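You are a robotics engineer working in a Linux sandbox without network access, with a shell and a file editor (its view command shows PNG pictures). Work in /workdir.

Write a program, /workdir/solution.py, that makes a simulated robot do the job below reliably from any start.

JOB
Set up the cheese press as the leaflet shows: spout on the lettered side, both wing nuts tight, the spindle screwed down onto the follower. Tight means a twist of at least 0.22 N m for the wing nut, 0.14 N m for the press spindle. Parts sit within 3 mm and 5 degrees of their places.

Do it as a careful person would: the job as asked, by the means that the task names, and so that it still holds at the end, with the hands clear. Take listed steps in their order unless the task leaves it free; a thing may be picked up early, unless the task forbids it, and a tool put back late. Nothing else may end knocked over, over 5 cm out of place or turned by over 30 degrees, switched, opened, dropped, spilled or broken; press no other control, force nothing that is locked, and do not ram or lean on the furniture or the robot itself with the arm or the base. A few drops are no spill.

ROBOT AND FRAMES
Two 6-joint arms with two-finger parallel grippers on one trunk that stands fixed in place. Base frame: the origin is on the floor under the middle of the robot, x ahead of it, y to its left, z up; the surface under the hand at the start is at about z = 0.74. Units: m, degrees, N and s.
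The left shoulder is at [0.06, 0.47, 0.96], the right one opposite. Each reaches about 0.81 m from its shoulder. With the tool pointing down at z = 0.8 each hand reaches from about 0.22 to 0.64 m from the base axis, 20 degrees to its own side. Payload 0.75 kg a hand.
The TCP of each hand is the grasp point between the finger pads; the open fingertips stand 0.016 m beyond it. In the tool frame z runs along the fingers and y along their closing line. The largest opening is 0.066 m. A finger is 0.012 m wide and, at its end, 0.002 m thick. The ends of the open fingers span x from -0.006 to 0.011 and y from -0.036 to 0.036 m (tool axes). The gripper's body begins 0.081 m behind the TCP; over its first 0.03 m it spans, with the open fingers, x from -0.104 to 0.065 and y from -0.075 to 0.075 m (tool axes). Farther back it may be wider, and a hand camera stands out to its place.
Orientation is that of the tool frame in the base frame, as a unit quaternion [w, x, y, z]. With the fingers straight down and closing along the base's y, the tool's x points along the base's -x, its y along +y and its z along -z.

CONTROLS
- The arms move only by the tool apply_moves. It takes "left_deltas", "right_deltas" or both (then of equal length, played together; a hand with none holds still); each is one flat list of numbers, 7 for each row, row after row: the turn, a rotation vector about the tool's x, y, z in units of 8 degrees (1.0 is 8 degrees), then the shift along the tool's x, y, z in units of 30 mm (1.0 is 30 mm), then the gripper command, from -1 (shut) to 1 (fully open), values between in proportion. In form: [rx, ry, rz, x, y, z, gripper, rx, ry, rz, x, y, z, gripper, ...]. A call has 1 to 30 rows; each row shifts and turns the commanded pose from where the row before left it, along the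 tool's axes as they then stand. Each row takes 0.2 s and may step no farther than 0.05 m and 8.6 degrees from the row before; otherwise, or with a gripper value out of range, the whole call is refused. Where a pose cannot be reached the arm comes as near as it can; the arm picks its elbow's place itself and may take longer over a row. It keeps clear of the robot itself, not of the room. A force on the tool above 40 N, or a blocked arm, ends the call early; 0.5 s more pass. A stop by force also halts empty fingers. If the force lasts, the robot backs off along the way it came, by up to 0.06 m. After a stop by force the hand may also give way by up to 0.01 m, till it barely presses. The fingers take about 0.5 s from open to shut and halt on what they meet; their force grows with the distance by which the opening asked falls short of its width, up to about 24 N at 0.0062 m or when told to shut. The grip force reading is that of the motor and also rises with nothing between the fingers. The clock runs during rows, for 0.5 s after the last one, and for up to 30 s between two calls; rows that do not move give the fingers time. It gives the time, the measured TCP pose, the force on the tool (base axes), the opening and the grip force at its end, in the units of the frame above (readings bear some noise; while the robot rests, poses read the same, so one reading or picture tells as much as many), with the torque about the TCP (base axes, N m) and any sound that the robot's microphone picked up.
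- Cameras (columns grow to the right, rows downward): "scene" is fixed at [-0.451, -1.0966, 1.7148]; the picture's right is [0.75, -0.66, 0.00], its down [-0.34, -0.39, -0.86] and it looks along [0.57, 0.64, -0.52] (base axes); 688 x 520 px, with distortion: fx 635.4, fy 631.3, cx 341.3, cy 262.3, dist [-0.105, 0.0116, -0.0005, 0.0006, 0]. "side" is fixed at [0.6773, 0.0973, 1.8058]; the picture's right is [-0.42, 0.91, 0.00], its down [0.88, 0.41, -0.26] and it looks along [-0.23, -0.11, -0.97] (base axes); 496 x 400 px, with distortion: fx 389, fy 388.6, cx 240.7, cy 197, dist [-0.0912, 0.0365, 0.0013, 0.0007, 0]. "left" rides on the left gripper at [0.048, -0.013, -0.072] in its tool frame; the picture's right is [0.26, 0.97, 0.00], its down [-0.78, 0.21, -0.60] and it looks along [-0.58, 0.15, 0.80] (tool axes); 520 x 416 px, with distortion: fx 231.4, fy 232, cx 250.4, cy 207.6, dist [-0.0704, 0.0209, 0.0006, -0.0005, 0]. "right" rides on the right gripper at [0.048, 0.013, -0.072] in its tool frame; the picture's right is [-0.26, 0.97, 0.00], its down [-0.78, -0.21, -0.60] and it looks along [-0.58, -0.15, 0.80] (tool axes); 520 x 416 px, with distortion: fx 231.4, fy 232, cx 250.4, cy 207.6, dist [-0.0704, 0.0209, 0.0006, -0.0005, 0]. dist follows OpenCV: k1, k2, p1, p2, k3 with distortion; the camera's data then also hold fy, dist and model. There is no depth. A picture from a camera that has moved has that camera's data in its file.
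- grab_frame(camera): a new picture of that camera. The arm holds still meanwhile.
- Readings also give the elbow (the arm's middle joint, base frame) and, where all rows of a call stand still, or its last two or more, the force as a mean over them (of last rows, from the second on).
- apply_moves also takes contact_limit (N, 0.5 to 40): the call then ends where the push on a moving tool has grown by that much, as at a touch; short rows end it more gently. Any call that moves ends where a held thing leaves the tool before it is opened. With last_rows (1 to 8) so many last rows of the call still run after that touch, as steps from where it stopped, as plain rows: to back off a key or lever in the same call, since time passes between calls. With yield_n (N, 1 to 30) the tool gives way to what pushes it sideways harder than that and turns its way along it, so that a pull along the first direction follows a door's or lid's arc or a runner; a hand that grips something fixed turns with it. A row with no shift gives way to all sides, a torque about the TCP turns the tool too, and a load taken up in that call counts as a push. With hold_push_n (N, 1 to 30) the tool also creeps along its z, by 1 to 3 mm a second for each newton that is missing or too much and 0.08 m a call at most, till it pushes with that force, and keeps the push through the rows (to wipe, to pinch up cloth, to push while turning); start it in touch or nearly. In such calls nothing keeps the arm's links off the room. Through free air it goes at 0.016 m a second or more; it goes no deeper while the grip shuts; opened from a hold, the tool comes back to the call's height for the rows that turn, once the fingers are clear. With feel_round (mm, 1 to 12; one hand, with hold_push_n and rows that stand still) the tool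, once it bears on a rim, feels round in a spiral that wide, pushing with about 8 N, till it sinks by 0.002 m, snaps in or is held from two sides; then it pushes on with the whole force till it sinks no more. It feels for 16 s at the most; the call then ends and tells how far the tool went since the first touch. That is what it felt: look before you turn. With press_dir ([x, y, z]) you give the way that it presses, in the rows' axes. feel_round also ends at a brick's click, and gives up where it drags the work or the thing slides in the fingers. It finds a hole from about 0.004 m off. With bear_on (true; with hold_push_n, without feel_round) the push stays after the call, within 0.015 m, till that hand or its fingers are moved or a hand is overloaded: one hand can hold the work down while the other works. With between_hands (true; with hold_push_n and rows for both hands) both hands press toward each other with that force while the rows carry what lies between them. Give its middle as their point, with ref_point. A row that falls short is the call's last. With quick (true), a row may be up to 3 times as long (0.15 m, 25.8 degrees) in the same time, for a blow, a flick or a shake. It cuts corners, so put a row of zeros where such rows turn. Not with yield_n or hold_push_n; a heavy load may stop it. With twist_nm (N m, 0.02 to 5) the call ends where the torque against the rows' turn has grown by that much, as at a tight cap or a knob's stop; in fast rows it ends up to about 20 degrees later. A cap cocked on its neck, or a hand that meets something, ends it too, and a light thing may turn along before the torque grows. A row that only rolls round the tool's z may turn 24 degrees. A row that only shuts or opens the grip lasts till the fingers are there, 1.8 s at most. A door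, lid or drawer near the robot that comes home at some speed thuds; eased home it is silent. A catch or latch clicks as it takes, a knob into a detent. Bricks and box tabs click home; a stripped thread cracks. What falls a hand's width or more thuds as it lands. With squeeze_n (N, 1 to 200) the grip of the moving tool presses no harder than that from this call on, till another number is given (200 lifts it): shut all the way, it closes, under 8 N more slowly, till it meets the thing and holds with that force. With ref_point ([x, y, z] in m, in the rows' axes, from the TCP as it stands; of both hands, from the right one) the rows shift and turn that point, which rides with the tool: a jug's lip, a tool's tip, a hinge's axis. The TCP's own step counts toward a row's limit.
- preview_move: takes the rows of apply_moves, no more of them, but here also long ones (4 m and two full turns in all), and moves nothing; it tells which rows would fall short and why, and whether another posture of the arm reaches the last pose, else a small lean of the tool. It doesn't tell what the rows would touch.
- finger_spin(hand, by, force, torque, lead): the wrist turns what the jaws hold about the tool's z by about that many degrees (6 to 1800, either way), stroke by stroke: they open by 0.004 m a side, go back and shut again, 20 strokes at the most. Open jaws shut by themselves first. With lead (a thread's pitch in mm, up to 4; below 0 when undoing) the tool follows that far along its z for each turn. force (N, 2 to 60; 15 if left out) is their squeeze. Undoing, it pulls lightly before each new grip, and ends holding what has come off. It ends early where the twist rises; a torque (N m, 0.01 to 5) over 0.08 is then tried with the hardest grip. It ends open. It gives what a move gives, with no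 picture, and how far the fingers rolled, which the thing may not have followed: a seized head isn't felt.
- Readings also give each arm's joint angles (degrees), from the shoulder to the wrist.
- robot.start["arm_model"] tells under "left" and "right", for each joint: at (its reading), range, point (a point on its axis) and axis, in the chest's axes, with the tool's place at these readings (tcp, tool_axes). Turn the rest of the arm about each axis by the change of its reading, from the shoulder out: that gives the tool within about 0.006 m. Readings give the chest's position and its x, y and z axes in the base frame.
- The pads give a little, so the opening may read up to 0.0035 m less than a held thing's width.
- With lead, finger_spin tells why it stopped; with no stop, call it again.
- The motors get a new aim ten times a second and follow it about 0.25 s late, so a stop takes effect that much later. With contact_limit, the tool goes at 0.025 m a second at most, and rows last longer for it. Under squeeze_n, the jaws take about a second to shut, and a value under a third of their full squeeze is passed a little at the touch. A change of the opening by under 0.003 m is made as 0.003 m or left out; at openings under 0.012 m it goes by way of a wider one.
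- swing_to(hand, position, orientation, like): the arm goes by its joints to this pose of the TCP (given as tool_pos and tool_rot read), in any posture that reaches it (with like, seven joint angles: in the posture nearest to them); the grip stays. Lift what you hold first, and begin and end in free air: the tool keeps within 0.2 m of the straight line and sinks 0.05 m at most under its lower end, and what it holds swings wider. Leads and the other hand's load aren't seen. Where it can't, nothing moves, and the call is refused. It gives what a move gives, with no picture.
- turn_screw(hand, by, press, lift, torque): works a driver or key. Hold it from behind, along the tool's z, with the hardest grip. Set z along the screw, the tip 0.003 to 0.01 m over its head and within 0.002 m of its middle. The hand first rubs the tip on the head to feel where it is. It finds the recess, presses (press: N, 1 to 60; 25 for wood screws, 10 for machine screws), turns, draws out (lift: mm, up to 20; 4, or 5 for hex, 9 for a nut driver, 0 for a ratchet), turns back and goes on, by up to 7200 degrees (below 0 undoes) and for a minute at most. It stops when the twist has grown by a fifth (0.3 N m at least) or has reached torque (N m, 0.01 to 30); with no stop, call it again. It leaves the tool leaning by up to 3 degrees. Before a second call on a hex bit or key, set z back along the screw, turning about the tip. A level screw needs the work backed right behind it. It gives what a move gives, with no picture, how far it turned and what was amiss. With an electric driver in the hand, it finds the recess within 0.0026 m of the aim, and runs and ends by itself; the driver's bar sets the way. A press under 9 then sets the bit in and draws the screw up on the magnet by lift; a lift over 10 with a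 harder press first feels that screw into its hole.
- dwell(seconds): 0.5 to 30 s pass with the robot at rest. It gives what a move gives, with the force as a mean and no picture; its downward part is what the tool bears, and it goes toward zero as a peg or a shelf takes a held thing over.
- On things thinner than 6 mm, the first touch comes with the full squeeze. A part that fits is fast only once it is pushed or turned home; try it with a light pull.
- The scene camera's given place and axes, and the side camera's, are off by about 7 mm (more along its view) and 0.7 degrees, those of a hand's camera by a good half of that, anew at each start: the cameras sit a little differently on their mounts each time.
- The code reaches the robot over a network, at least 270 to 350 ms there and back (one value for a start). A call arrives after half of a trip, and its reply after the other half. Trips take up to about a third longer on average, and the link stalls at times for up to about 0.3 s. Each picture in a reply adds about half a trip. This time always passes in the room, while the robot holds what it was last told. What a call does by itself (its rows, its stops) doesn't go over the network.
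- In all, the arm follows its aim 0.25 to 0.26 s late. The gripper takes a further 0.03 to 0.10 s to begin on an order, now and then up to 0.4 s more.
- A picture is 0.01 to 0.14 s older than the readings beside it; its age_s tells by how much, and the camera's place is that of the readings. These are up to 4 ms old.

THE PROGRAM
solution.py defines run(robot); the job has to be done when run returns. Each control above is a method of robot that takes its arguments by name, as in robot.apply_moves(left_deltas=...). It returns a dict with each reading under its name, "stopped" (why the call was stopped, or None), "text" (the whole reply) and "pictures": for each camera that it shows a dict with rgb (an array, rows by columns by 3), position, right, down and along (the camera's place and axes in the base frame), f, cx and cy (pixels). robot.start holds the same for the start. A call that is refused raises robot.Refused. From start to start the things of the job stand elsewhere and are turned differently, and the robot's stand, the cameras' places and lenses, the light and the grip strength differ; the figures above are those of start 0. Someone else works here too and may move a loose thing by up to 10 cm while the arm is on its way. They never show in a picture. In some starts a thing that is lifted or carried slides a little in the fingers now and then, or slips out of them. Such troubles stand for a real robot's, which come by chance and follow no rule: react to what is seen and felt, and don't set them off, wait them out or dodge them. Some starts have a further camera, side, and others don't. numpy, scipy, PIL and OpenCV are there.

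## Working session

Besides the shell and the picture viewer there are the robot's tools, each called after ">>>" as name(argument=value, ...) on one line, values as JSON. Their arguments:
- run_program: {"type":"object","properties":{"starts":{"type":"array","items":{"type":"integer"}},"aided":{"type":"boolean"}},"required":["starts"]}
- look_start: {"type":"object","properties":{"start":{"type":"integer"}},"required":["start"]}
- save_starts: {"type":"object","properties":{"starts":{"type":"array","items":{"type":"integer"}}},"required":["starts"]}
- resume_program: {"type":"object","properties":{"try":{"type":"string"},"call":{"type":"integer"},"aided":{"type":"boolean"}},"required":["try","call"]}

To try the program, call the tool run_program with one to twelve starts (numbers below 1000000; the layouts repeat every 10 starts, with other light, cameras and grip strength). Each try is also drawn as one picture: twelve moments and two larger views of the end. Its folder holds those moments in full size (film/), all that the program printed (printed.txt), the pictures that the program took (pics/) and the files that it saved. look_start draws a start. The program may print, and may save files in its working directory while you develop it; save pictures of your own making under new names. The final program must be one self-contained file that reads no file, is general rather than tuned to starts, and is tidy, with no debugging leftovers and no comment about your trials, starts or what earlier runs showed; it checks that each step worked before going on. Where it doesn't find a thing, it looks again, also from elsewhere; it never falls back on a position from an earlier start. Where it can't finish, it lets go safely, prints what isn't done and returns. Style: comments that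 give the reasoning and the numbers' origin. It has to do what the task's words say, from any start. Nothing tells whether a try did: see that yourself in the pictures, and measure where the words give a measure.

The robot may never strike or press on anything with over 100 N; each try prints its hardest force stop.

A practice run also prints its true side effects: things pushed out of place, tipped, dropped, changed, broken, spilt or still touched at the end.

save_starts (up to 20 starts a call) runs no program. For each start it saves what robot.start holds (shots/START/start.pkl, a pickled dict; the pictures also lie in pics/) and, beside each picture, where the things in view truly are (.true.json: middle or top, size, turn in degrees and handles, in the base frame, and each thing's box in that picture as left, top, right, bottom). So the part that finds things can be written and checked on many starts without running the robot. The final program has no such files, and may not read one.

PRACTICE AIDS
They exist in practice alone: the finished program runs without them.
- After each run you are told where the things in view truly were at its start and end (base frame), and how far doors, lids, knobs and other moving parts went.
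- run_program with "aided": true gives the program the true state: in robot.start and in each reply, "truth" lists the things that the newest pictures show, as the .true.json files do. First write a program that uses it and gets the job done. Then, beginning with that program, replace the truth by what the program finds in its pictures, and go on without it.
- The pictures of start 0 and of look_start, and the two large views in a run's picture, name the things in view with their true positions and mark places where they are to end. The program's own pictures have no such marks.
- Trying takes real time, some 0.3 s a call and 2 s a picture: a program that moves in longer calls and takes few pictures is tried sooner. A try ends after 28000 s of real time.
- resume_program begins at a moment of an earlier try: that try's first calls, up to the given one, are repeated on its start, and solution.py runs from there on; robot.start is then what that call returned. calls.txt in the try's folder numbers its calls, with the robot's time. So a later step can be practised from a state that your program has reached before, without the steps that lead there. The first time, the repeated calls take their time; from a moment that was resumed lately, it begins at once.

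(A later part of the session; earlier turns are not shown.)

```bash
cd /workdir; cat src/k_press.py src/l_run.py; cat dev/e11.py; cat dev/build.sh
```

```text
# ---------------------------------------------------------------- assembling

# Heights over the table at which the parts sit. The tray's floor is 3.5 mm thick, and the follower lies on the curd.
MOLD_FOOT, CURD_TOP = 0.0385, 0.097
TUBE_TOP = BASE_TOP + TUBE_LENGTH
BAR_TOP = TUBE_TOP + BAR_HEIGHT
WASHER_TOP = BAR_TOP + WASHER_HEIGHT
# A hole finds its rod from 1.3 mm off. Where a part looks centred and does not go on, these aims are tried next.
STRAIGHT = np.zeros(6)
SEARCH = [STRAIGHT] + [np.r_[place(turn(Z, angle), radius * X), 0, 0, 0]
                       for radius, step in ((0.0013, 72), (0.0024, 45)) for angle in range(0, 360, step)]
FINGERTIPS = shift(PAD_X, 0, TIP)
# How far from its middle a part has something that has to be turned rightly: the bar's holes, the tray's spout.
SPANS = {'crossbar': ROD_X, 'tray': 0.03}
# The heights at which a threaded part enters, is let go and is seated; its grips; the degrees of a stroke; and the
# torque to be read, which is the task's and 0.13 N m or more for the wrist's friction and doubt. The nut's stroke is
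# half a turn and the fingers' play; the knob is taken anew at right angles, which centres the hand both ways.
Screw = namedtuple('Screw', 'mouth end seat turns stroke torque')
NUT = Screw(ROD_TOP, 0.195, WASHER_TOP, NUT_TURNS, 180 + 45, 0.36)
SPINDLE = Screw(BAR_TOP, 0.155, CURD_TOP + 0.045, SPINDLE_TURNS, 270, 0.27)
# The wrist's roll at the end of a stroke, which leaves 55 degrees for tightening, and how far over their grip the
# fingers clear a part that is not yet screwed down.
STROKE_END, SCREW_HOVER = 105, 0.034


class Landing:
    """Brings a held thing down over its seat again and again, and learns by how much the arm has to aim off."""

    def __init__(self, job, hand, seat, mouth, depth, distance=0.15):
        """The seat is a function that gives the pose at a height. The hand will go so deep below the mouth, and the
        other camera watches from that distance."""
        self.job, self.hand, self.thing, self.seat = job, hand, hand.held, seat
        self.span, self.allowance, self.gain = SPANS.get(self.thing.name, 0), np.zeros(6), 1
        job.travel(hand, self.tool(mouth + 0.022))
        job.look(hand, self.thing)
        job.watch(hand, seat(mouth)[:3, 3], distance, [self.tool(mouth + h) for h in np.linspace(0.04, -depth, 4)])
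        job.look(job.other(hand), self.thing)
        hand.move(self.tool(mouth + 0.012))
        job.observe(hand, self.thing)
        self.ways = hand.ways()

    def tool(self, height, twist=STRAIGHT):
        return nudged(self.seat(height), twist) @ inv(self.thing.local)

    def centre(self, height, within, aim=STRAIGHT, press=0.0, tries=8):
        """Dabs down to that height, pressing so much deeper, till the thing is so near the aim.

        The motors' readings tell how the arm misses; the pictures then correct where seat and thing are."""
        def miss():
            return twist_between(nudged(self.seat(height), aim), self.thing.pose) * [1, 1, not press, 0, 0, self.span > 0]

        for _ in range(tries):
            self.hand.dab(self.tool(height - press, aim + self.allowance), self.ways, 0.008 + press)
            self.allowance, self.gain = self.allowance - self.gain * miss(), 0.5
            self.job.observe(self.hand, self.thing)
            say('peck', err(self.seat(height), self.thing.pose))
            if norm(miss()[:2]) + self.span * abs(miss()[5]) < within and miss()[2] > -0.0015:
                break

    def enter(self, mouth):
        """Centres the thing just over the mouth and starts it in, so gently that a miss does not shift it in the fingers."""
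        for aim in SEARCH:
            self.centre(mouth + 0.002, 0.0009, aim)
            self.hand.press(self.tool(mouth - 0.009, aim), 3)
            self.job.observe(self.hand, self.thing)
            say('pressed', err(self.seat(mouth), self.thing.pose))
            if self.job.height(self.thing) < mouth - 0.005:
                return
            self.hand.relax()
        raise Trouble(f'the {self.thing.name} does not go into its place')


class Assembler(Mover):
    """Puts the parts on the base."""

    def seat(self, rod, height):
        """The pose at this height over the table on one rod (0 or 1), or midway between both (None).

        It goes by the rods' tips, which the pictures show together with the part."""
        tips = np.array([tip.pose[:3, 3] for tip in self.tips])
        pose = self.base.pose @ turn(Z, heading((tips[1] - tips[0]) @ self.base.pose[:3, :3]))
        pose[:3, 3] = tips.mean(0) if rod is None else tips[rod]
        return pose @ shift(0, 0, height - ROD_TOP)

    def height(self, thing):
        return (inv(self.seat(None, 0)) @ thing.pose)[2, 3]

    def observe(self, hand, thing):
        self.look(self.other(hand), thing)
        self.look(hand, thing)
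        say('  at', thing.name, round(1000 * self.height(thing), 1), hand.force, hand.gap, true(self, thing))

    def fetch(self, thing, seat, yaws, rise):
        """Picks the thing up so that it can be lowered by so much to the seat; returns by which yaw it is to be turned."""
        hand = self.hand_for(thing)
        for left in reversed(range(4)):
            if choice := self.choose(hand, thing, grasps_of(thing, direct=True), [seat @ yaw for yaw in yaws], rise):
                self.take(hand, thing, choice[0])
                return inv(seat) @ choice[1]
            if left:
                self.rearrange(thing)
        raise Trouble(f'no grasp takes the {thing.name} to its place')

    def set_in(self, thing, yaws, height, mouth):
        """The left hand lowers a part with a loose fit into the middle of the base.

        At first it has to be within two thirds of what the task allows; that leaves a third for the measurement."""
        hand = self.left
        for share in (0.67, 0.8, 1):
            yaw = self.fetch(thing, self.base.pose @ shift(0, 0, height), yaws, mouth - height + 0.025)
            landing = Landing(self, hand, lambda level: self.base.pose @ shift(0, 0, level) @ yaw, mouth, 0.03, 0.2)
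            landing.centre(mouth + 0.002, 0.0012, tries=5)
            landing.centre(height, 0.0008, press=0.002, tries=6)
            self.release(hand, self.base)
            self.observe(hand, thing)
            miss = twist_between(shift(0, 0, height), thing.local)
            askew = max(angle_between(thing.pose[:3, 2], Z), abs(np.degrees(miss[5])) * (len(yaws) == 1))
            say('seated', thing.name, err(shift(0, 0, height), thing.local), true(self, thing))
            # Little of the follower shows in the mold, but once it is in there, the wall holds it within 1.3 mm.
            if max(norm(miss[:2]) / 0.003, miss[2] / 0.004, askew / 5) < (2 if thing.name == 'follower' else share):
                return
        raise Trouble(f'the {thing.name} sits {1000 * norm(miss[:3]):.1f} mm and {askew:.0f} degrees off')

    def insert(self, thing, rod, mouth, end, force):
        """The right hand starts a thing into its seat, takes it down towards the end with up to that force and lets go."""
        hand = self.right
        yaw = self.fetch(thing, self.seat(rod, end), YAWS[::12 if thing.name == 'crossbar' else 1], mouth - end + 0.026)
        landing = Landing(self, hand, lambda level: self.seat(rod, level) @ yaw, mouth, mouth - end)
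        landing.enter(mouth)
        # From here on the thing cannot fall off, whatever happens to the grip.
        with contextlib.suppress(Trouble):
            hand.press(landing.tool(end), force, pivot=self.seat(rod, mouth - 0.025)[:3, 3])
            self.observe(hand, thing)
        self.release(hand, self.base, mouth - self.height(thing) + 0.026)

    def push_home(self, thing, rod, height, top):
        """Pushes with the fingertips on the thing's top, beside its hole, till it sits at that height."""
        hand, start = self.right, self.height(thing)

        def tool(way, level):
            return raised(way, level + top) @ inv(FINGERTIPS)

        way = min([self.seat(rod, 0) @ pointing(azimuth, lean) for azimuth in AZIMUTHS for lean in (0, 5, 10, 15)],
                  key=lambda way: angle_between(way[:3, 2], -Z) / 15 + norm(twist_between(way, hand.pose)[3:])
                  + sum(strain(hand.side, tool(way, level)) for level in (start + 0.012, height)))
        self.travel(hand, tool(way, start + 0.012))
        hand.grip(0.014 if thing.name == 'tube' else 0.017)
        self.look(hand, thing)
        hand.settle(tool(way, start + 0.006), 0.0015)
        hand.dab(tool(way, start), hand.ways(), 0.006)
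        left = hand.press(tool(way, height), 32, 0.005, self.seat(rod, start + top - 0.025)[:3, 3])
        hand.relax()
        self.attach(thing, self.base, spread([1, 1, 2], 1), raised(thing.pose, height + max(left, 0) - start))
        hand.move(raised(hand.pose, max(0.02, ROD_TOP + 0.01 - top - self.height(thing))))
        hand.grip(FULL_GAP)
        self.observe(hand, thing)

    def slip_on(self, thing, rod, height, top):
        """Puts a tube, the crossbar or a washer on its rod or rods, where it is to sit at that height.

        The palm has to stop short of the rod's tip, and what fits loosely may still jam; the fingertips do the rest."""
        if thing.parent is not self.base:
            self.insert(thing, rod, ROD_TOP, *((ROD_TOP + 0.015 - top, 32) if thing.name == 'tube' else (height + 0.002, 8)))
            self.belief.fade(thing, 1, spread([0, 0, 4], 0))
            self.observe(self.right, thing)
        if self.height(thing) > height + 0.0012:
            self.push_home(thing, rod, height, top)
        miss = twist_between(self.seat(rod, height), thing.pose)
        say('seated', thing.name, err(self.seat(rod, height), thing.pose), true(self, thing))
        if norm(miss[:2]) > 0.004 or miss[2] > 0.0025:
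            raise Trouble(f'the {thing.name} sits {1000 * norm(miss[:3]):.1f} mm off')

    def locate(self, thing, rod, screw):
        """Sees from above how high a nut or the spindle sits on its axis and how it is turned. False if it is not there."""
        view = self.look(self.right, self.base)

        def quality(pose):
            self.attach(thing, self.base, spread([0.4, 0.4, 2.5], [1, 1, 8]), pose)
            return view.fit(thing.shape, pose, self.belief.relative(thing, view.camera)[1], self.blockers(thing, view)).quality

        poses = [self.seat(rod, height) @ yaw for height in np.arange(screw.seat, screw.end + 0.004, 0.005)
                 for yaw in YAWS[:len(YAWS) // len(screw.turns)]]
        quality(max(poses, key=quality))
        self.measure(view, thing)
        say('located', view.fits.get(thing), err(self.seat(rod, screw.seat), thing.pose), true(self, thing))
        return view.fits.get(thing, 0) > thing.shape.trust

    def straddle(self, thing, rod, screw):
        """Brings the open fingers down round a nut or the spindle, with the wrist in the middle of a stroke."""
        hand = self.right

        def tool(height):
            seat = self.seat(rod, screw.seat + height)
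            tools = [seat @ turn(Z, heading((inv(seat) @ thing.pose)[:3, 0])) @ each.local for each in screw.turns]
            return min(tools, key=lambda tool: 360 if hand.aim(tool) is None else abs(hand.aim(tool)[5] + 20))

        self.withdraw(self.left)
        for _ in range(3):
            self.travel(hand, tool(SCREW_HOVER))
            if self.locate(thing, rod, screw):
                hand.move(tool(SCREW_HOVER))
                hand.move(tool(0.012))
                self.look(hand)
                hand.settle(tool(0), 0.001)
                return
            self.look_at(hand, self.base)
        thing.lost = True
        self.attach(thing, None, NUDGED, raised(thing.pose, TABLE - thing.pose[2, 3]))
        raise Trouble(f'the {thing.name} is not on its thread')

    def tighten(self, torque):
        """Rolls on in steps of about 0.1 N m till the wrist holds that torque. False if its range ends first."""
        hand = self.right
        while hand.torque < torque and hand.command[5] < JOINT_HIGH[5] - 8:
            hand.roll(hand.command[5] + 2.5, 2.5)
            say('step', hand.angles[5].round(1), hand.force, round(hand.torque, 2), hand.gap)
        return hand.torque >= torque

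    def screw_down(self, thing, screw):
        """Turns stroke by stroke till the twist rises, and then tightens.

        A stop comes 0.25 s late, so the way forward is slow. The pads are long enough to stay at one height."""
        hand, grasp = self.right, screw.turns[0]
        for _ in range(30):
            hand.grip(grasp.width)
            if hand.gap > grasp.width + 0.006:
                raise Trouble(f'the fingers closed to only {hand.gap * 1000:.1f} mm on the {thing.name}')
            stopped = hand.roll(STROKE_END, 6, twist_nm=0.1)
            say('stroke', hand.angles[5].round(1), hand.force, round(hand.torque, 2), hand.gap, err(thing.pose, hand.pose)[:18], true(self, thing))
            tight = (stopped or hand.torque > 0.12) and self.tighten(screw.torque)
            hand.relax(keep=0.5)
            hand.grip(grasp.opening)
            if tight:
                return
            hand.roll(hand.command[5] - screw.stroke, 24)
        raise Trouble(f'the {thing.name} turns without getting tight')

    def screw_on(self, thing, rod, screw):
        """Turns a nut or the spindle upright, lets it down onto its thread and screws it tight."""
        hand = self.right
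        if thing.parent is not self.base:
            self.withdraw(self.left)
            self.find(hand, thing)
            self.insert(thing, rod, screw.mouth, screw.end, 4)
        self.straddle(thing, rod, screw)
        self.screw_down(thing, screw)
        hand.move(raised(hand.pose, SCREW_HOVER))
        hand.grip(FULL_GAP)
        self.locate(thing, rod, screw)
        self.watch(hand, thing.pose[:3, 3], 0.15, [hand.pose])
        self.belief.fade(thing, 1, spread([0, 0, 2], 0))
        self.observe(hand, thing)
        if self.height(thing) > screw.seat + 0.005:
            raise Trouble(f'the {thing.name} is stuck {1000 * (self.height(thing) - screw.seat):.0f} mm too high')


# --------------------------------------------------------------------- the job

# A scene that is not as it should be can also leave a search or a fit with nothing to work on.
FAULTS = Trouble, ArithmeticError, LookupError, TypeError, ValueError, cv2.error


class Job(Assembler):
    def let_go(self, hand):
        """Empties the hand: it lays down what it holds, or opens and rises from what it touches."""
        thing = hand.held
        if thing and not thing.lost:
            hand.relax()
            hand.move(raised(hand.pose, 0.02))
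            spots = self.free_spots([hand], thing, [yaw @ thing.picked_at for yaw in YAWS[::2]])
            self.put_down(hand, min(spots, key=lambda spot: sum(strain(hand.side, raised(spot, height) @ inv(thing.local))
                                                                for height in (0, HOVER))))
        elif thing:
            hand.held = None
            self.attach(thing, None, NUDGED, raised(thing.pose, TABLE - thing.pose[2, 3]))
        if hand.gap < 0.06:
            hand.relax()
            hand.grip(hand.gap + 0.016)
            with contextlib.suppress(Trouble):
                hand.move(raised(hand.pose, 0.03))
            hand.grip(FULL_GAP)

    def insist(self, step, *arguments):
        """Tries a step up to five times, each time with empty hands and after finding what has got lost."""
        for left in reversed(range(5)):
            try:
                for hand in self.hands:
                    self.let_go(hand)
                for thing in self.things:
                    if thing.lost:
                        self.find(self.nearest_hands(thing)[0], thing)
                return step(*arguments)
            except FAULTS as trouble:
                say('TROUBLE', trouble, '' if isinstance(trouble, Trouble) else traceback.format_exc())
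                if not left:
                    raise

    def bring_nearer(self):
        """A laden base is only dragged if it has to be, since the tray creeps on it."""
        if too_far_from_right(self.rods()[None])[0] > UPRIGHT_LIMIT - UPRIGHT_REACH:
            self.bring_near(too_far_from_right)

    def steps(self):
        """The leaflet's steps: what is done, how, the kind of part that is needed, and further arguments."""
        yield 'find the parts', self.survey, None
        yield 'read the lettering', self.read_lettering, None
        yield 'bring the base within reach', self.bring_near, None, too_far_from_both
        yield 'set the tray in', self.set_in, 'tray', YAWS[:1], BASE_TOP, 0.048
        yield 'set the mold in', self.set_in, 'mold', YAWS, MOLD_FOOT, 0.0555
        yield 'set the follower in', self.set_in, 'follower', YAWS, CURD_TOP, 0.1235
        yield 'bring the rods within reach', self.bring_nearer, None
        for rod in (0, 1):
            yield f'put tube {rod + 1} on', self.slip_on, 'tube', rod, BASE_TOP, TUBE_LENGTH
        yield 'put the crossbar on', self.slip_on, 'crossbar', None, TUBE_TOP, BAR_HEIGHT
        for rod in (0, 1):
            yield f'put washer {rod + 1} on', self.slip_on, 'washer', rod, BAR_TOP, WASHER_HEIGHT
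        for rod in (0, 1):
            yield f'screw wing nut {rod + 1} tight', self.screw_on, 'nut', rod, NUT
        yield 'screw the spindle down', self.screw_on, 'spindle', None, SPINDLE

    def do(self, step, kind, *arguments):
        """Of two like parts, the nearer one comes first."""
        spare = [thing for thing in self.named(kind) if not thing.parent]
        spare.sort(key=lambda thing: norm(thing.pose[:3, 3] - SHOULDER['right']))
        self.insist(step, *spare[:1], *arguments)

    def clear_away(self):
        for action, hand in itertools.product((self.let_go, self.withdraw), self.hands):
            with contextlib.suppress(*FAULTS):
                action(hand)


def run(robot):
    job = Job(robot)
    steps = list(job.steps())
    try:
        while steps:
            job.do(*steps[0][1:])
            steps.pop(0)
        print('The cheese press is set up.')
    except FAULTS as trouble:
        print(f'Stopped, since {trouble}. Not done: ' + '; '.join(step[0] for step in steps) + '.')
    finally:
        job.clear_away()
NAMES='found survey nearleft tray mold filled near tube1 tubes bar washer1 washers nut1 nuts spindle'.split()
def run(robot):
    robot=Logged(robot)
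    J=resumed(robot,FROM) if FROM else Dev(robot)
    try:
        for n,s in list(zip(NAMES,J.steps()))[NAMES.index(FROM)+1 if FROM else 0:]:
            J.do(*s[1:]);say('t',robot.t);save_state(J,n)
        say('ALL DONE')
    except Exception: say(traceback.format_exc())
    try: J.clear_away()
    except Exception: say(traceback.format_exc())
    dev_end()
FROM=os.environ.get('FROM','')
#!/bin/sh
# usage: build.sh [experiment file]  -> dev solution.py
cd /workdir; cat src/*.py dev/draw.py dev/tail.py "$@" > solution.py; python3 -m py_compile solution.py
python3 dev/lint.py
```

```bash
cd /workdir; cat dev/seg.sh; grep -a -n -E "TROUBLE|CHECKPOINT|STOPPED" runs/024_start53/dev.txt | cut -c1-160 | head -30; grep -a -n -E "TROUBLE|CHECKPOINT|STOPPED" runs/024_start56/dev.txt | cut -c1-160 | head -40
```

```text
#!/bin/sh
# seg.sh run a b [grep -v pattern]
awk -F'[][]' -v a=$2 -v b=$3 '$2+0>=a && $2+0<=b' /workdir/runs/$1*/dev.txt | grep -v "${4:-look \|  press}" | sed 's/  */ /g; s/\[ /[/g; s/ \]/]/g; s/STOPPED apply_moves stopped//; s/; the commanded.*//' | cut -c1-${5:-170}
2:[30] CHECKPOINT found call 30
11:[41] CHECKPOINT survey call 41
76:[150] CHECKPOINT nearleft call 150
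104:[185] CHECKPOINT tray call 185
128:[216] CHECKPOINT mold call 216
184:[273] CHECKPOINT filled call 273
186:[273] CHECKPOINT near call 273
407:[464] TROUBLE the tube does not go into its place 
657:[689] TROUBLE the tube does not go into its place 
798:[821] TROUBLE the right hand does not reach [0.288 0.025 1.012] 
1031:[1028] TROUBLE the tube does not go into its place 
1292:[1255] TROUBLE the tube does not go into its place 
2:[30] CHECKPOINT found call 30
9:[38] CHECKPOINT survey call 38
74:[143] CHECKPOINT nearleft call 143
122:[191] CHECKPOINT tray call 191
125:[194] TROUBLE the mold is not where it was 
171:[244] CHECKPOINT mold call 244
219:[294] CHECKPOINT filled call 294
223:[294] CHECKPOINT near call 294
404:[454] TROUBLE the tube does not go into its place 
464:[533] CHECKPOINT tube1 call 533
677:[718] TROUBLE the tube does not go into its place 
882:[900] TROUBLE the tube does not go into its place 
1016:[1036] CHECKPOINT tubes call 1036
1054:[1081] CHECKPOINT bar call 1081
1090:[1121] CHECKPOINT washer1 call 1121
1094:[1132] TROUBLE the fingers closed to 0.0 mm on the washer 
1140:[1186] CHECKPOINT washers call 1186
1198:[1332] STOPPED apply_moves stopped in row 19 (right hand): the torque grew by the amount asked; the commanded pose is now the measured one
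1270:[1407] STOPPED apply_moves stopped in row 21 (right hand): the torque grew by the amount asked; the commanded pose is now the measured one
1332:[1549] TROUBLE the nut turns without getting tight 
1342:[1565] TROUBLE the nut is not on its thread 
1349:[1633] TROUBLE the nut is nowhere to be seen 
1353:[1691] TROUBLE the nut is nowhere to be seen 
1357:[1749] TROUBLE the nut is nowhere to be seen 
```

```bash
cd /workdir; cat dev/tail.py | head -150
```

```text
# ===== dev hooks =====
import pickle,time,traceback,os,base64,zlib
np.set_printoptions(precision=4, suppress=True, linewidth=200)
LOG=[];NGRAB=[0];TXT=open('dev.txt','w');T0=time.time()
def say(*a):
    print(f'[{len(LOG)}]',*a,file=TXT,flush=True)
class Logged:
    def __init__(s,robot): s.r=robot; s.start=robot.start; s.Refused=robot.Refused; s.truth={}; s.t=0
    def __getattr__(s,name):
        f=getattr(s.r,name)
        def call(**k):
            r=f(**k); LOG.append((name,k,{a:b for a,b in r.items() if a!='pictures'})); NGRAB[0]+=name=='grab_frame'; s.t=r.get('t',s.t); s.last=r
            if r.get('stopped'): say('STOPPED',name,r['stopped'])
            return r
        return call
def dev_end():
    pickle.dump(LOG,open('log.pkl','wb'));pickle.dump(SNAPS,open('snaps.pkl','wb')); say('end',round(time.time()-T0),'s real', round(time.process_time()),'cpu')
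import io
def save_state(job,name):
    ids={id(v):('shape',k) for k,v in SHAPES.items()};ids[id(GRIPPER)]=('g','GRIPPER')
    class Pk(pickle.Pickler):
        def persistent_id(s,o):
            if o is job.robot: return ('robot',0)
            if isinstance(o,type) and globals().get(o.__name__) is o: return ('g',o.__name__)
            if isinstance(o,View): return ('none',0)
            return ids.get(id(o))
    with open(name+'.state','wb') as f: Pk(f).dump(job)
    say('CHECKPOINT',name,'call',len(LOG))
def load_state(robot,path):
    class Un(pickle.Unpickler):
        def persistent_load(s,p): return robot if p[0]=='robot' else SHAPES[p[1]] if p[0]=='shape' else None if p[0]=='none' else globals()[p[1]]
    J=Un(open(path,'rb')).load()
    if not getattr(J,'tips',None): J.tips=[J.belief.put(Thing('tip',SHAPES['tip'],J.base,shift(s*ROD_X,0,ROD_TOP)),spread([.7,.7,.3],.05)) for s in SIGNS]
    return J
NPIC=[0];SNAPS=[]
def snap(job,view): return dict(grab=NGRAB[0],call=len(LOG),side=view.hand.side,camera=view.camera.pose.copy(),hand=view.hand.pose.copy(),gap=view.hand.gap,angles=view.angles.copy(),things=[(t.name,t.pose.copy(),t.parent and t.parent.name) for t in job.things+job.tips],fits={job.things.index(t):q for t,q in getattr(view,'fits',{}).items() if t in job.things})
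def shot(job,view,tag=''):
    NPIC[0]+=1;im=overlay(view,[(t.shape,t.pose) for t in job.things],[(t.shape,t.pose) for t in job.tips]);os.makedirs('o',exist_ok=True)
    cv2.putText(im,f'{NPIC[0]} c{len(LOG)} {view.hand.side} {tag}',(4,20),0,.7,(0,255,255),2);cv2.imwrite(f'o/{NPIC[0]:03d}.jpg',im)
    SNAPS.append(snap(job,view))
    say('look',NPIC[0],view.hand.side,tag,' '.join(f'{t.name[:3]}{q*100:.0f}' for t,q in getattr(view,'fits',{}).items()))
def err(a,b):
    t=twist_between(a,b);return f'{(t[:3]*1000).round(1)} {np.degrees(t[3:]).round(1)}'
class Dev(Job):
    def look(s,hand,*a,view=None):
        v=Job.look(s,hand,*a,view=view)
        if view is None: shot(s,v)
        return v
    def take(s,hand,thing,grasp):
        say('TAKE',thing.name,hand.side,'lean',round(angle_between((thing.pose@grasp.local)[:3,2],-Z)),hand.aim(thing.pose@grasp.local))
        Job.take(s,hand,thing,grasp);say('took',hand.gap,err(inv(grasp.local),thing.local))
def true(J,thing):
    c=[t for t in J.robot.last.get('truth') or [] if KIND[t['name']]==thing.name]
    if not c: return '-'
    t=min(c,key=lambda t:norm(np.array(t['centre'])-place(thing.pose,thing.shape.middle)));return f"TRUE {t['centre'][:2]} z{(t['foot_top_z'][0]-TABLE)*1000:.0f}-{(t['foot_top_z'][1]-TABLE)*1000:.0f} yaw{t['yaw']:.0f} tilt{t['tilt']}"
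def resumed(robot,name):
    import glob
    if not robot.start: return load_state(robot,os.environ.get('STATE') or sorted(glob.glob(f'/workdir/runs/*_start20/{name}.state'))[-1])
    best=None
    for f in sorted(glob.glob(f'/workdir/runs/*/{name}.state'))[::-1]:
        try: J=load_state(robot,f)
        except Exception: continue
        d=max(abs(h.angles-h.read_angles(robot.start)).max() for h in J.hands)
        if best is None or d<best[0]-.02: best=(d,f,J)
    say('state',best[:2]);return best[2]
```

```bash
cd /workdir; sh dev/seg.sh 024_start53 273 345 "XXXX" 190 | head -110
```

```text
[273] look 92 left bas95 boa93 mol50 tub100 tub97 nut78 fol46
[273] at follower 94.8 [2.9 -3.5 0.7] 0.066 TRUE [0.353, -0.039] z97-142 yaw-14 tilt0
[273] seated follower [0.4 -0.8 -2.1] [2.2 -1.6 -150.9] TRUE [0.353, -0.039] z97-142 yaw-14 tilt0
[273] t 607.6
[273] CHECKPOINT filled call 273
[273] t 607.6
[273] CHECKPOINT near call 273
[275] TAKE tube right lean 4 [15.6062 48.569 63.5455 6.8391 64.1765 -48.2557]
[278] look 93 right boa95 tub95 spi86 nut50 was99 tub81
[282] look 94 right boa98 nut61 was98 tub90
[288] look 95 right boa98 spi75 nut61 was100 tub95
[288] took 0.0185 [0.5 0.1 3.4] [-0.3 0.7 0.]
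[291] look 96 right bas98 tra70 mol39 fol64 tub100
[294] look 97 left bas76 boa91 tra90 mol66 fol38 tip97 tub100
[296] look 98 left bas77 boa90 tra78 mol57 fol59 tip94 tub94
[297] look 99 right bas98 tra80 mol40 fol64 tub100
[297] at tube 221.7 [-2.8 -6.8 -5.] 0.0185 TRUE [0.279, 0.021] z222-346 yaw-82 tilt1
[299] look 100 left bas73 boa90 tra83 mol59 fol69 tip77 tub75
[300] look 101 right bas97 tra92 mol41 fol62 tub100
[300] at tube 207.5 [6.3 14.7 3.1] 0.0185 TRUE [0.28, 0.023] z208-333 yaw-82 tilt0
[300] peck [0.1 2.3 0.2] [0.7 -0.1 0.1]
[302] look 102 left bas71 boa90 tra84 mol61 fol71 tip64 tub78
[303] look 103 right bas96 tra82 mol41 fol61 tub100
[303] at tube 207.3 [6.6 13.8 2.1] 0.0185 TRUE [0.278, 0.022] z208-333 yaw-82 tilt0
[303] peck [-1.5 0.9 0.1] [0.5 0. 0.2]
[305] look 104 left bas64 boa91 tra80 mol62 fol78 tip64 tub81
[306] look 105 right bas96 tra84 mol39 fol65 tub100
[306] at tube 208.5 [5.2 12.8 2.3] 0.0185 TRUE [0.279, 0.022] z209-334 yaw-82 tilt0
[306] peck [-1. 1. 1.3] [0.3 0. 0.1]
[308] look 106 left bas58 boa90 tra80 mol67 fol82 tub78
[309] look 107 right bas96 tra88 mol40 fol60 tub100
[309] at tube 206.0 [7.1 13.8 1.6] 0.0185 TRUE [0.279, 0.022] z207-332 yaw-82 tilt0
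[309] peck [-0.4 0.4 -1.2] [0.2 0.1 -0.]
[310] press [-0.5 0.2 7.1] 0 [7.8 13.3 3.4] 0.0185 0
[311] press [-0.5 0.1 6.8] 0.8 [5.9 12.4 4.] 0.0185 0
[312] press [-0.6 -0.1 6.7] 2.8 [2.3 4.6 -1.5] 0.0185 0
[313] look 108 left bas57 boa92 tra78 mol61 fol75 tub73
[314] look 109 right bas95 tra87 mol40 fol64 tub100
[314] at tube 202.7 [2.3 4.6 -1.5] 0.0185 TRUE [0.279, 0.021] z204-329 yaw-82 tilt1
[314] pressed [-0.4 0.7 -2.6] [0.7 -0.2 -0.]
[317] look 110 left bas55 boa91 tra76 mol65 fol80 tip68 tub78
[318] look 111 right bas95 tra82 mol41 fol62 tub100
[318] at tube 207.8 [3.4 5.8 -0.8] 0.0185 TRUE [0.282, 0.021] z209-334 yaw-81 tilt0
[318] peck [2. 0. 0.5] [0.4 -0.1 0.2]
[319] press [-1.4 1.2 10.2] 0 [4.1 8.8 -0.7] 0.0185 0
[320] press [-1.8 -0.3 6.9] 1.4 [7.4 14.7 3.9] 0.0185 0
[321] press [-1.8 -0.4 6.9] 1.9 [2.1 5.2 -0.9] 0.0185 0
[322] look 112 left bas56 boa90 tra77 mol64 fol80 tub78
[323] look 113 right bas96 tra91 mol41 fol62 tub100
[323] at tube 202.7 [2.1 5.2 -0.9] 0.0185 TRUE [0.279, 0.021] z204-329 yaw-82 tilt1
[323] pressed [-0.3 0. -2.5] [0.7 -0.2 0.]
[326] look 114 left bas54 boa92 tra75 mol66 fol82 tip77 tub70
[327] look 115 right bas96 tra83 mol39 fol65 tub100
[327] at tube 207.3 [7.2 15.2 1.8] 0.0185 TRUE [0.279, 0.022] z209-333 yaw-81 tilt0
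[327] peck [-1. 1.3 0.1] [0.5 0.1 0.4]
[329] look 116 left bas57 boa92 tra78 mol66 fol76 tip86 tub72
[330] look 117 right bas97 tra87 mol35 fol66 tub100
[330] at tube 206.2 [6.1 14.5 2.2] 0.0185 TRUE [0.281, 0.022] z208-332 yaw-81 tilt0
[330] peck [0.9 1.3 -1.1] [0.5 -0.1 0.2]
[331] press [-1.1 -0.5 11.3] 0 [0.8 1. -1.3] 0.0185 0
[332] press [-1.2 -1.2 11.3] 2.7 [-1.8 -4.5 -3.2] 0.0185 0
[333] look 118 left bas58 boa93 tra76 mol67 fol78 tip100 tub72
[334] look 119 right bas96 tra87 mol39 fol62 tub100
[334] at tube 207.6 [-1.8 -4.5 -3.2] 0.0185 TRUE [0.279, 0.021] z209-334 yaw-82 tilt0
[334] pressed [-0.7 0. 2.4] [0.2 -0.1 -0.2]
[337] look 120 left bas59 boa91 tra80 mol65 fol83 tip91 tub72
[338] look 121 right bas95 tra89 mol40 fol66 tub100
[338] at tube 206.6 [7.2 13.8 2.6] 0.0185 TRUE [0.279, 0.023] z208-333 yaw-81 tilt0
[338] peck [-1.3 1.2 -0.6] [0.3 0.1 0.2]
[339] press [-0.5 1.1 8.9] 0 [5.9 13.6 2.2] 0.0185 0
[340] press [-1. -0.2 8.2] 1.4 [6.4 14.2 3.2] 0.0185 0
[341] look 122 left bas59 boa94 tra78 mol64 fol76 tub75
[342] look 123 right bas94 tra86 mol43 fol64 tub100
[342] at tube 204.0 [6.4 14.2 3.2] 0.0185 TRUE [0.278, 0.022] z205-330 yaw-82 tilt1
[342] pressed [-2. 1.2 -1.2] [0.6 -0.2 -0.1]
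[345] look 124 left bas62 boa94 tra78 mol64 fol80 tip100 tub78
```

```bash
cd /workdir; for r in runs/024_start5*; do echo == $r; grep -a -B1 "pressed" $r/dev.txt | grep -a " at " | awk '{printf "%s:%s:%s ", $1,$3,$4} END{print ""}' | cut -c1-1500; done; for r in runs/022_start4*; do echo == $r; grep -a -B1 "pressed" $r/dev.txt | grep -a " at " | awk '{printf "%s:%s:%s ", $1,$3,$4} END{print ""}' | cut -c1-600; done
```

```text
== runs/024_start50
[415]:tube:198.4 [494]:tube:194.8 [576]:crossbar:194.9 [622]:washer:191.1 [663]:washer:196.4 [704]:nut:204.3 [718]:nut:204.1 [727]:nut:204.0 [739]:nut:203.4 [750]:nut:203.6 [764]:nut:203.4 [775]:nut:203.3 [784]:nut:203.0 [795]:nut:203.0 [804]:nut:202.8 [812]:nut:194.9 
== runs/024_start51
[340]:tube:198.1 [427]:tube:200.3 [533]:crossbar:194.8 
== runs/024_start52

== runs/024_start53
[314]:tube:202.7 [323]:tube:202.7 [334]:tube:207.6 [342]:tube:204.0 [351]:tube:206.9 [359]:tube:208.9 [371]:tube:202.4 [384]:tube:204.6 [393]:tube:203.8 [404]:tube:205.1 [416]:tube:204.0 [424]:tube:205.3 [452]:tube:202.2 [463]:tube:207.9 [515]:tube:202.4 [531]:tube:202.4 [540]:tube:205.7 [555]:tube:203.0 [567]:tube:203.4 [579]:tube:202.3 [588]:tube:203.1 [601]:tube:201.3 [616]:tube:203.0 [625]:tube:203.2 [646]:tube:202.7 [658]:tube:202.7 [667]:tube:202.9 [688]:tube:202.9 [738]:tube:204.7 [746]:tube:205.0 [776]:tube:203.0 [785]:tube:204.8 [794]:tube:204.1 [803]:tube:204.0 [820]:tube:204.8 [883]:tube:202.9 [892]:tube:202.8 [901]:tube:202.8 [910]:tube:202.9 [926]:tube:201.5 [941]:tube:202.6 [956]:tube:203.7 [965]:tube:203.3 [976]:tube:203.8 [985]:tube:203.9 [994]:tube:204.1 [1003]:tube:204.1 [1018]:tube:204.0 [1027]:tube:203.0 [1081]:tube:205.2 [1090]:tube:202.3 [1101]:tube:209.5 [1123]:tube:213.2 [1137]:tube:211.3 [1149]:tube:206.7 [1157]:tube:211.0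 [1178]:tube:203.6 [1186]:tube:209.9 [1198]:tube:205.4 [1206]:tube:206.3 [1218]:tube:203.8 [1245]:tube:203.7 [1254]:tube:202.1 
== runs/024_start54
[587]:tube:195.0 [663]:tube:201.4 [672]:tube:196.6 [766]:crossbar:204.4 [792]:crossbar:202.9 [800]:crossbar:202.7 [817]:crossbar:202.8 [826]:crossbar:202.7 [850]:crossbar:202.0 [862]:crossbar:202.3 [879]:crossbar:202.5 [893]:crossbar:202.4 [905]:crossbar:203.0 [919]:crossbar:202.2 [928]:crossbar:194.9 [987]:washer:194.0 [1027]:washer:200.2 [1110]:nut:204.8 [1118]:nut:195.3 [1255]:nut:204.1 [1263]:nut:203.9 [1271]:nut:203.7 [1279]:nut:203.8 [1288]:nut:203.8 [1296]:nut:194.5 [1448]:spindle:167.5 
== runs/024_start55
[397]:tube:197.1 [487]:tube:198.8 [565]:crossbar:194.3 [613]:washer:195.1 [656]:washer:194.8 [703]:nut:196.6 
== runs/024_start56
[327]:tube:206.0 [335]:tube:206.4 [344]:tube:204.9 [353]:tube:204.1 [361]:tube:208.7 [370]:tube:202.9 [378]:tube:204.1 [387]:tube:204.5 [396]:tube:204.0 [408]:tube:204.0 [417]:tube:204.1 [429]:tube:204.0 [438]:tube:203.3 [453]:tube:202.4 [494]:tube:198.1 [564]:tube:202.5 [579]:tube:201.0 [588]:tube:201.1 [597]:tube:202.3 [609]:tube:202.0 [627]:tube:201.4 [639]:tube:204.3 [648]:tube:201.5 [669]:tube:201.3 [678]:tube:201.4 [687]:tube:201.2 [699]:tube:201.2 [708]:tube:201.3 [717]:tube:201.2 [763]:tube:200.6 [772]:tube:200.6 [787]:tube:202.6 [799]:tube:202.5 [809]:tube:200.7 [819]:tube:210.7 [830]:tube:207.1 [839]:tube:202.7 [847]:tube:208.1 [856]:tube:202.5 [865]:tube:202.6 [875]:tube:209.4 [884]:tube:202.5 [899]:tube:202.4 [946]:tube:200.8 [961]:tube:200.6 [970]:tube:202.0 [985]:tube:202.5 [994]:tube:200.1 [1069]:crossbar:191.9 [1110]:washer:194.3 [1165]:washer:205.0 [1176]:washer:193.4 [1242]:nut:195.4 
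== runs/024_start57

== runs/024_start58

== runs/024_start59

== runs/022_start40
[317]:tube:166.8 
== runs/022_start41
[337]:tube:95.9 [407]:tube:95.8 [459]:crossbar:204.9 [466]:crossbar:205.1 [474]:crossbar:204.8 [481]:crossbar:204.5 [492]:crossbar:159.0 [545]:washer:205.3 [563]:washer:205.3 [586]:washer:205.5 [598]:washer:205.3 [610]:washer:205.0 [621]:washer:211.1 [651]:washer:205.5 [662]:washer:208.1 [679]:washer:210.1 [697]:washer:205.2 [711]:washer:206.2 [722]:washer:206.7 [751]:washer:207.0 [759]:washer:205.5 [812]:washer:205.6 [841]:washer:205.5 [853]:washer:205.5 [883]:washer:205.6 [898]:washer:197.0 [938]:washer:180.4 [975]:nut:195.3 [1046]:nut:206.3 [1057]:nut:194.7 
== runs/022_start42
[375]:tube:94.7 [450]:tube:95.7 [511]:crossbar:180.4 [551]:washer:193.9 [608]:washer:206.0 [637]:washer:206.0 [651]:washer:206.1 [673]:washer:187.6 [718]:nut:204.4 [726]:nut:204.0 [737]:nut:203.2 [754]:nut:202.6 [763]:nut:201.7 [780]:nut:192.8 [866]:nut:194.7 
== runs/022_start43
[469]:tube:205.4 [513]:tube:95.3 [584]:tube:95.1 
== runs/022_start44
[357]:tube:94.6 [457]:tube:96.2 [536]:crossbar:160.6 [570]:washer:180.7 [606]:washer:205.7 [635]:washer:208.6 [664]:washer:205.8 [693]:washer:205.9 [722]:washer:205.1 [736]:washer:205.7 
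== runs/022_start45
[393]:tube:94.5 [485]:tube:144.5 [570]:crossbar:205.7 [589]:crossbar:206.5 [599]:crossbar:207.0 [609]:crossbar:206.7 [637]:crossbar:206.6 [670]:crossbar:179.8 [727]:washer:181.0 [764]:washer:180.5 [817]:nut:206.3 [825]:nut:205.6 [841]:nut:206.1 [870]:nut:206.0 [911]:nut:206.0 [928]:nut:205.6 [948]:nut:195.6 [1098]:nut:192.4 
== runs/022_start46
[421]:tube:94.1 [518]:tube:95.2 [606]:crossbar:160.2 [659]:washer:179.7 [703]:washer:195.6 [776]:nut:205.0 [787]:nut:207.0 [808]:nut:195.2 [900]:nut:205.1 [908]:nut:205.2 [922]:nut:205.1 [930]:nut:193.6 [1032]:spindle:153.4 
== runs/022_start47
[343]:tube:96.7 [481]:tube:96.0 [541]:crossbar:179.6 [609]:washer:180.6 [646]:washer:195.2 [699]:nut:205.0 [714]:nut:191.3 [804]:nut:191.8 [879]:spindle:154.8 
== runs/022_start48

== runs/022_start49
```

```bash
cd /workdir; sh dev/seg.sh 024_start51 307 700 "look " 170 | grep -v "peck" | head -150
```

```text
[307] at follower 96.1 [1.2 -3.1 -0.6] 0.0661 TRUE [0.351, -0.047] z97-142 yaw31 tilt0
[307] seated follower [0. 0.6 -0.9] [-0. -2.2 150.5] TRUE [0.351, -0.047] z97-142 yaw31 tilt0
[307] t 680.5
[307] CHECKPOINT filled call 307
[307] t 680.5
[307] CHECKPOINT near call 307
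[309] TAKE tube right lean 2 [14.4024 51.7038 57.6934 4.0283 69.5386 -52.8064]
[321] took 0.019 [0.9 0.3 4.] [-0.5 -0.9 0.]
[328] at tube 216.6 [0.1 -0.3 -2.3] 0.019 TRUE [0.421, -0.11] z216-341 yaw-126 tilt0
[331] at tube 204.4 [3.6 2.3 3.5] 0.019 TRUE [0.421, -0.11] z204-328 yaw-126 tilt1
[334] at tube 208.1 [2.6 2.4 2.1] 0.019 TRUE [0.421, -0.111] z208-332 yaw-126 tilt0
[335] press [0.3 0.7 7.7] 0 [2.4 2.6 3.9] 0.019 0
[336] press [0.5 0.5 3.5] 0.1 [4. 4.9 9.7] 0.019 0
[337] press [0.5 0.4 1.7] 0 [-1.1 -1.1 7.5] 0.019 0
[338] press [0.5 0.4 1.6] 1.1 [4.6 2.6 13.3] 0.019 0
[340] at tube 198.1 [4.6 2.6 13.3] 0.019 TRUE [0.421, -0.11] z198-323 yaw-126 tilt0
[340] pressed [0.4 0.6 -7.5] [0.3 -0.1 0.]
[341] press [-0. 0.1 97.7] 0 [1.4 1.9 14.] 0.019 0
[342] press [-0.3 0.2 92.2] 2.2 [-0.3 -0.7 12.9] 0.019 0
[343] press [-0.1 0.3 84.6] 3.4 [2. 1.4 14.8] 0.019 0
[344] press [-0.2 0.3 75.1] 3.6 [2.4 2.5 13.8] 0.019 0
[345] press [-0. 0.3 65.6] 2.7 [1.1 1.7 14.1] 0.019 0
[346] press [-0. 0.5 55.6] 1.8 [2.4 1.5 13.3] 0.019 0
[347] press [0.3 0.3 45.7] 0.7 [1.5 1.9 14.9] 0.019 0
[348] press [-0. -0.1 37.] 0 [2. 2.2 13.5] 0.019 0
[349] press [0.4 0. 27.1] 0 [1.5 2. 14.4] 0.019 0
[350] press [0.2 0.1 17.8] 0 [2.7 2.1 13.3] 0.019 0
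[351] press [-0. -0.1 8.7] 0 [2.4 1.7 13.9] 0.019 0
[352] press [0.1 -0.2 -0.6] 0 [2.7 2.1 12.5] 0.019 0
[354] at tube 95.8 [2.7 2.1 12.5] 0.019 TRUE [0.421, -0.11] z96-220 yaw-126 tilt1
[360] at tube 95.2 [-4.6 -3.7 -3.8] 0.0661 TRUE [0.421, -0.11] z96-220 yaw-126 tilt1
[366] press [0.9 0.7 59.1] 0 [5. 4.3 13.8] 0.0137 0
[367] press [0.7 0.1 54.7] 2.6 [0.3 0.4 11.8] 0.0137 0
[368] press [0.3 0.3 48.1] 4.4 [3.4 1.8 13.5] 0.0137 0
[369] press [-0.6 -0.3 38.8] 5.1 [-1.5 -1.7 11.1] 0.0137 0
[370] press [-0. 0.4 30.] 4.2 [2.9 1.9 13.9] 0.0137 0
[371] press [0.1 0.2 21.2] 3.7 [2.9 2.8 13.6] 0.0137 0
[372] press [0.4 0.2 12.1] 3.1 [3.2 2.2 12.7] 0.0137 0
[373] press [0.3 0.2 3.4] 2.4 [2.6 2.7 14.] 0.0137 0
[374] press [0.7 0.2 1.] 2.0 [2. 1.4 22.4] 0.014 0
[375] press [0.8 0.1 1.] 4.9 [-1.9 -2.3 24.1] 0.0137 0
[380] at tube 34.2 [2.7 2.4 0.9] 0.0658 TRUE [0.421, -0.11] z35-160 yaw-126 tilt0
[380] seated tube [-0.7 0.3 -0.9] [0. 0.4 -120.] TRUE [0.421, -0.11] z35-160 yaw-126 tilt0
[380] t 809.2
[380] CHECKPOINT tube1 call 380
[381] TAKE tube right lean 4 [20.8049 57.2677 47.0079 3.7735 72.2195 -24.6506]
[392] took 0.019 [1.2 0.1 3.] [-0.6 1. 0.1]
[400] at tube 219.8 [-3.9 -6.9 -5.2] 0.019 TRUE [0.279, 0.015] z220-345 yaw-69 tilt1
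[403] at tube 209.9 [1. 1.2 3.6] 0.019 TRUE [0.28, 0.016] z210-335 yaw-70 tilt2
[406] at tube 206.2 [0.4 1.8 1.9] 0.019 TRUE [0.278, 0.013] z208-333 yaw-69 tilt1
[409] at tube 202.9 [-3.8 -7.3 -3.4] 0.019 TRUE [0.28, 0.016] z206-332 yaw-69 tilt3
[412] at tube 209.3 [-0.5 -0.4 0.5] 0.019 TRUE [0.281, 0.016] z210-335 yaw-69 tilt2
[415] at tube 207.8 [1.3 2. 2.1] 0.019 TRUE [0.28, 0.017] z208-334 yaw-69 tilt2
[418] at tube 207.2 [1.1 3.6 2.2] 0.019 TRUE [0.281, 0.018] z208-333 yaw-69 tilt2
[421] at tube 206.7 [1.6 4.1 2.6] 0.019 TRUE [0.28, 0.017] z208-333 yaw-70 tilt2
[422] press [-0.3 -1. 6.6] 0 [-4. -8.5 -0.7] 0.019 0
[423] press [0.1 0.1 6.2] 0.2 [1.3 2.3 4.] 0.019 0
[424] press [0.4 0.3 4.] 2.1 [-4.7 -8.4 0.3] 0.019 0
[425] press [0.4 0.3 3.9] 2.1 [1.3 1.6 8.3] 0.019 0
[427] at tube 200.3 [1.3 1.6 8.3] 0.019 TRUE [0.281, 0.018] z201-327 yaw-70 tilt3
[427] pressed [0.5 0.9 -5.] [0.2 0. 0.]
[428] press [0.6 1.1 100.4] 0 [5.6 8.3 15.5] 0.0188 0
[429] press [0.7 1. 98.2] 2.4 [0.8 1. 14.7] 0.0185 0
[430] press [0.5 0.8 93.1] 5.5 [4.2 7.4 18.5] 0.0185 0
[431] press [0.4 0.2 88.9] 7.2 [0.2 -0.2 17.6] 0.0185 0
[432] press [0.6 -0. 88.] 9.2 [2.9 6.9 30.6] 0.0185 0
[433] press [1.5 0.2 88.1] 9.2 [-5.9 -11.9 18.9] 0.0185 1
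[434] press [1.6 -0. 87.9] 13.5 [1.7 3.3 33.5] 0.0185 1
[435] press [-0.1 0.3 87.2] 13.5 [-4.3 -11.1 22.4] 0.0185 2
[436] press [-0.1 0.4 87.] 17.3 [0. -1.5 34.1] 0.0185 2
[437]  in row 2 (right hand): the force on the tool passed its limit at 40 N (the readings are from after the stop)
[437] press [-1.1 -0.1 85.5] 17.3 [-3.9 -7.8 -8.3] 0.0185 3
[439] at tube 183.6 [-3.9 -7.8 -8.3] 0.0185 TRUE [0.28, 0.019] z184-310 yaw-79 tilt5
[445] at tube 185.3 [-2.1 -5.4 -3.] 0.0661 TRUE [0.28, 0.019] z184-310 yaw-79 tilt5
[451] press [-0.3 -0.8 152.] 0 [4.9 8.7 8.8] 0.0137 0
[452] press [-1.7 -1.8 152.2] 4.0 [-1.6 -3.1 2.5] 0.0137 0
[453] press [-2.4 -2.8 151.7] 8.3 [-3.2 -5.3 7.3] 0.0137 0
[454] press [-4.6 -0.7 151.2] 12.3 [-1. -2.2 12.5] 0.0137 0
[455] press [-5.6 -0.8 150.5] 16.3 [-4.7 -6.7 13.8] 0.014 0
[456] press [-5.3 -0.7 150.4] 20.2 [-4.2 -5.1 18.6] 0.014 0
[457] press [-4.8 -1.9 147.] 24.3 [-1.4 0.5 25.2] 0.0137 0
[458] press [-4.4 -1.8 146.7] 27.0 [-0.4 1.8 35.5] 0.0137 0
[459] press [-3.9 -1.9 146.3] 27.0 [-7.4 -12.6 22.1] 0.014 1
[460] press [-3.7 -1.8 146.2] 31.0 [-4.1 -4.9 32.3] 0.014 1
[461] press [-4.5 -1.3 146.6] 31.0 [-4.9 -8.8 33.] 0.0137 2
[462]  in row 3 (right hand): the force on the tool passed its limit at 40 N (the readings are from after the stop)
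[462] press [-5.4 -2.1 148.1] 31.0 [-4.4 -9.1 -4.3] 0.0137 3
[467] at tube 178.1 [1.9 6.7 2.6] 0.0658 TRUE [0.278, 0.019] z179-305 yaw-79 tilt4
[467] seated tube [-1.1 -1.4 143.2] [-4.6 1.1 59.9] TRUE [0.278, 0.019] z179-305 yaw-79 tilt4
[467] TROUBLE the tube sits 143.2 mm off 
[475] press [-0.4 -0.6 147.2] 0 [3.6 7.8 13.2] 0.014 0
[476] press [-1.5 -0.5 147.] 4.2 [3.1 6.3 15.1] 0.014 0
[477] press [-4.2 -1. 146.4] 8.3 [-0.2 0.8 16.5] 0.0143 0
[478] press [-5.3 -1.9 145.5] 12.2 [-2.7 -3.7 17.3] 0.0143 0
[479] press [-3.4 -2.3 138.4] 16.0 [-3.8 -6.4 16.3] 0.0143 0
[480] press [-0.8 -1.4 136.3] 17.1 [0.8 2.9 28.9] 0.014 0
[481] press [-0.8 -2.6 123.2] 20.3 [-2.3 -6.7 16.4] 0.014 0
[482] press [0.7 -2.3 119.9] 18.6 [-0.9 -2.1 31.] 0.014 0
[483] press [1.2 -2.1 119.7] 18.6 [-0.5 -4. 33.1] 0.014 0
[484] press [0.4 -2.7 106.] 18.6 [-5. -10.1 17.4] 0.014 1
[485] press [1. -1. 96.9] 16.7 [-0.7 -3.8 25.7] 0.0146 1
[486] press [1.1 -0.9 82.4] 16.8 [0.3 0.7 19.3] 0.0146 1
[487] press [1.4 -1.1 71.1] 14.5 [0.2 -2.4 22.7] 0.0146 1
[488] press [1.1 -1.2 55.9] 13.6 [0.4 -3.5 17.9] 0.0146 1
[489] press [1.1 -1.7 42.8] 11.1 [1. -3. 20.2] 0.0146 1
[490] press [1.4 -1.7 30.8] 9.4 [1. -3. 19.8] 0.0146 1
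[491] press [0.9 -1.8 18.4] 8.2 [1.8 -0.6 18.] 0.0146 1
[492] press [0.6 -2. 8.8] 6.9 [3.6 0.2 18.] 0.0146 1
[493] press [0.6 -2.2 2.6] 6.7 [2.3 -1.9 25.1] 0.0146 1
[494] press [0.8 -2.2 2.5] 8.2 [0. -10.5 30.4] 0.0146 1
[499] at tube 34.5 [1.2 2.6 0.8] 0.0658 TRUE [0.279, 0.016] z35-160 yaw-102 tilt0
[499] seated tube [-0.2 -0.6 -0.4] [-0.9 0.1 44.8] TRUE [0.279, 0.016] z35-160 yaw-102 tilt0
[499] t 1001.0
[499] CHECKPOINT tubes call 499
[500] TAKE crossbar right lean 0 [-12.891 34.3266 101.0771 2.1208 45.3373 1.7106]
[510] took 0.0333 [-0. -0.1 0.4] [-0.5 -0.4 0.2]
[518] at crossbar 216.7 [0.1 0.5 -1.6] 0.0333 TRUE [0.352, -0.049] z217-237 yaw-42 tilt0
[521] at crossbar 205.7 [2.2 1. 1.5] 0.0333 TRUE [0.352, -0.048] z205-227 yaw-42 tilt1
[524] at crossbar 208.0 [0.8 2.4 0.6] 0.0333 TRUE [0.351, -0.047] z208-229 yaw-42 tilt0
[527] at crossbar 207.0 [0.6 1.9 2.5] 0.0333 TRUE [0.352, -0.047] z207-228 yaw-42 tilt0
[528] press [-0.1 -0.1 7.6] 0 [-2.9 -3.7 2.7] 0.0333 0
[529] press [0.4 0.4 4.9] 0.5 [2.2 0.8 2.6] 0.0333 0
[530] press [0.3 0.1 1.5] 1.2 [2.7 2.1 4.2] 0.0333 0
[531] press [0.1 0.4 -1.] 1.4 [1.2 0.7 4.7] 0.0333 0
[533] at crossbar 194.8 [1.2 0.7 4.7] 0.0333 TRUE [0.352, -0.046] z184-228 yaw-42 tilt6
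[533] pressed [-0.2 1.3 -10.7] [3.6 4.6 -0.5]
[534] press [0.6 0.1 32.9] 0 [1.4 2.7 13.1] 0.0333 0
[535] press [0.6 0.1 32.9] 3.9 [-1.7 -3.3 17.1] 0.0333 0
[536] press [1. 0. 32.7] 3.9 [-3.2 -7.1 14.9] 0.0333 1
[537] press [0.5 0.1 32.6] 3.9 [-2.7 -4.3 16.6] 0.0333 2
[538] press [0.4 -0.3 32.1] 3.9 [2.7 3. 19.6] 0.0333 3
[539] press [0.9 -0.7 31.8] 3.9 [-2.5 -4.9 15.7] 0.0333 4
[540] press [0.9 -0.4 31.4] 3.9 [-3.2 -5.1 14.7] 0.0333 5
[541] press [0.3 -0. 30.8] 3.9 [2.1 1.8 18.9] 0.0333 6
[542] press [0.4 -0.6 30.5] 3.9 [3. 3.8 19.8] 0.0333 7
[543] press [1. -0.6 29.6] 3.9 [-3.9 -6.7 17.1] 0.0333 8
[545] at crossbar 194.5 [-3.9 -6.7 17.1] 0.0333 TRUE [0.352, -0.046] z184-228 yaw-42 tilt6
[551] at crossbar 194.5 [-4.6 -7.2 -2.8] 0.0661 TRUE [0.352, -0.046] z184-228 yaw-42 tilt6
[558] press [1.2 1.2 37.9] 0 [4.2 3.1 14.4] 0.0171 0
[559] press [1.1 0.8 37.9] 3.5 [2.2 1.4 18.3] 0.0168 0
[560] press [1.1 0.6 37.9] 7.7 [3.6 2.6 19.9] 0.0168 0
[561] press [0.9 0.3 37.9] 11.9 [3.9 5.2 25.2] 0.0168 0
[562] press [0.9 0.1 37.9] 16.2 [0.5 -2.9 23.9] 0.0168 0
[563] press [0.9 -0.1 37.8] 20.4 [5.4 4.6 32.2] 0.0168 0
[564] press [1. -0.4 37.8] 20.4 [-2.1 -3.9 25.2] 0.0176 1
[565] press [1.1 -0.5 37.6] 24.5 [-3.3 -6.6 27.5] 0.0174 1
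[566]  in row 3 (right hand): the force on the tool passed its limit at 40 N (the readings are from after the stop)
[566] press [0.9 0.1 37.9] 28.7 [3.1 4.9 5.9] 0.0171 1
[571] at crossbar 194.3 [0.4 0.9 0.] 0.0655 TRUE [0.352, -0.047] z183-228 yaw-42 tilt6
[571] seated crossbar [-0.7 1.3 35.3] [5.6 -5.9 179.3] TRUE [0.352, -0.047] z183-228 yaw-42 tilt6
```

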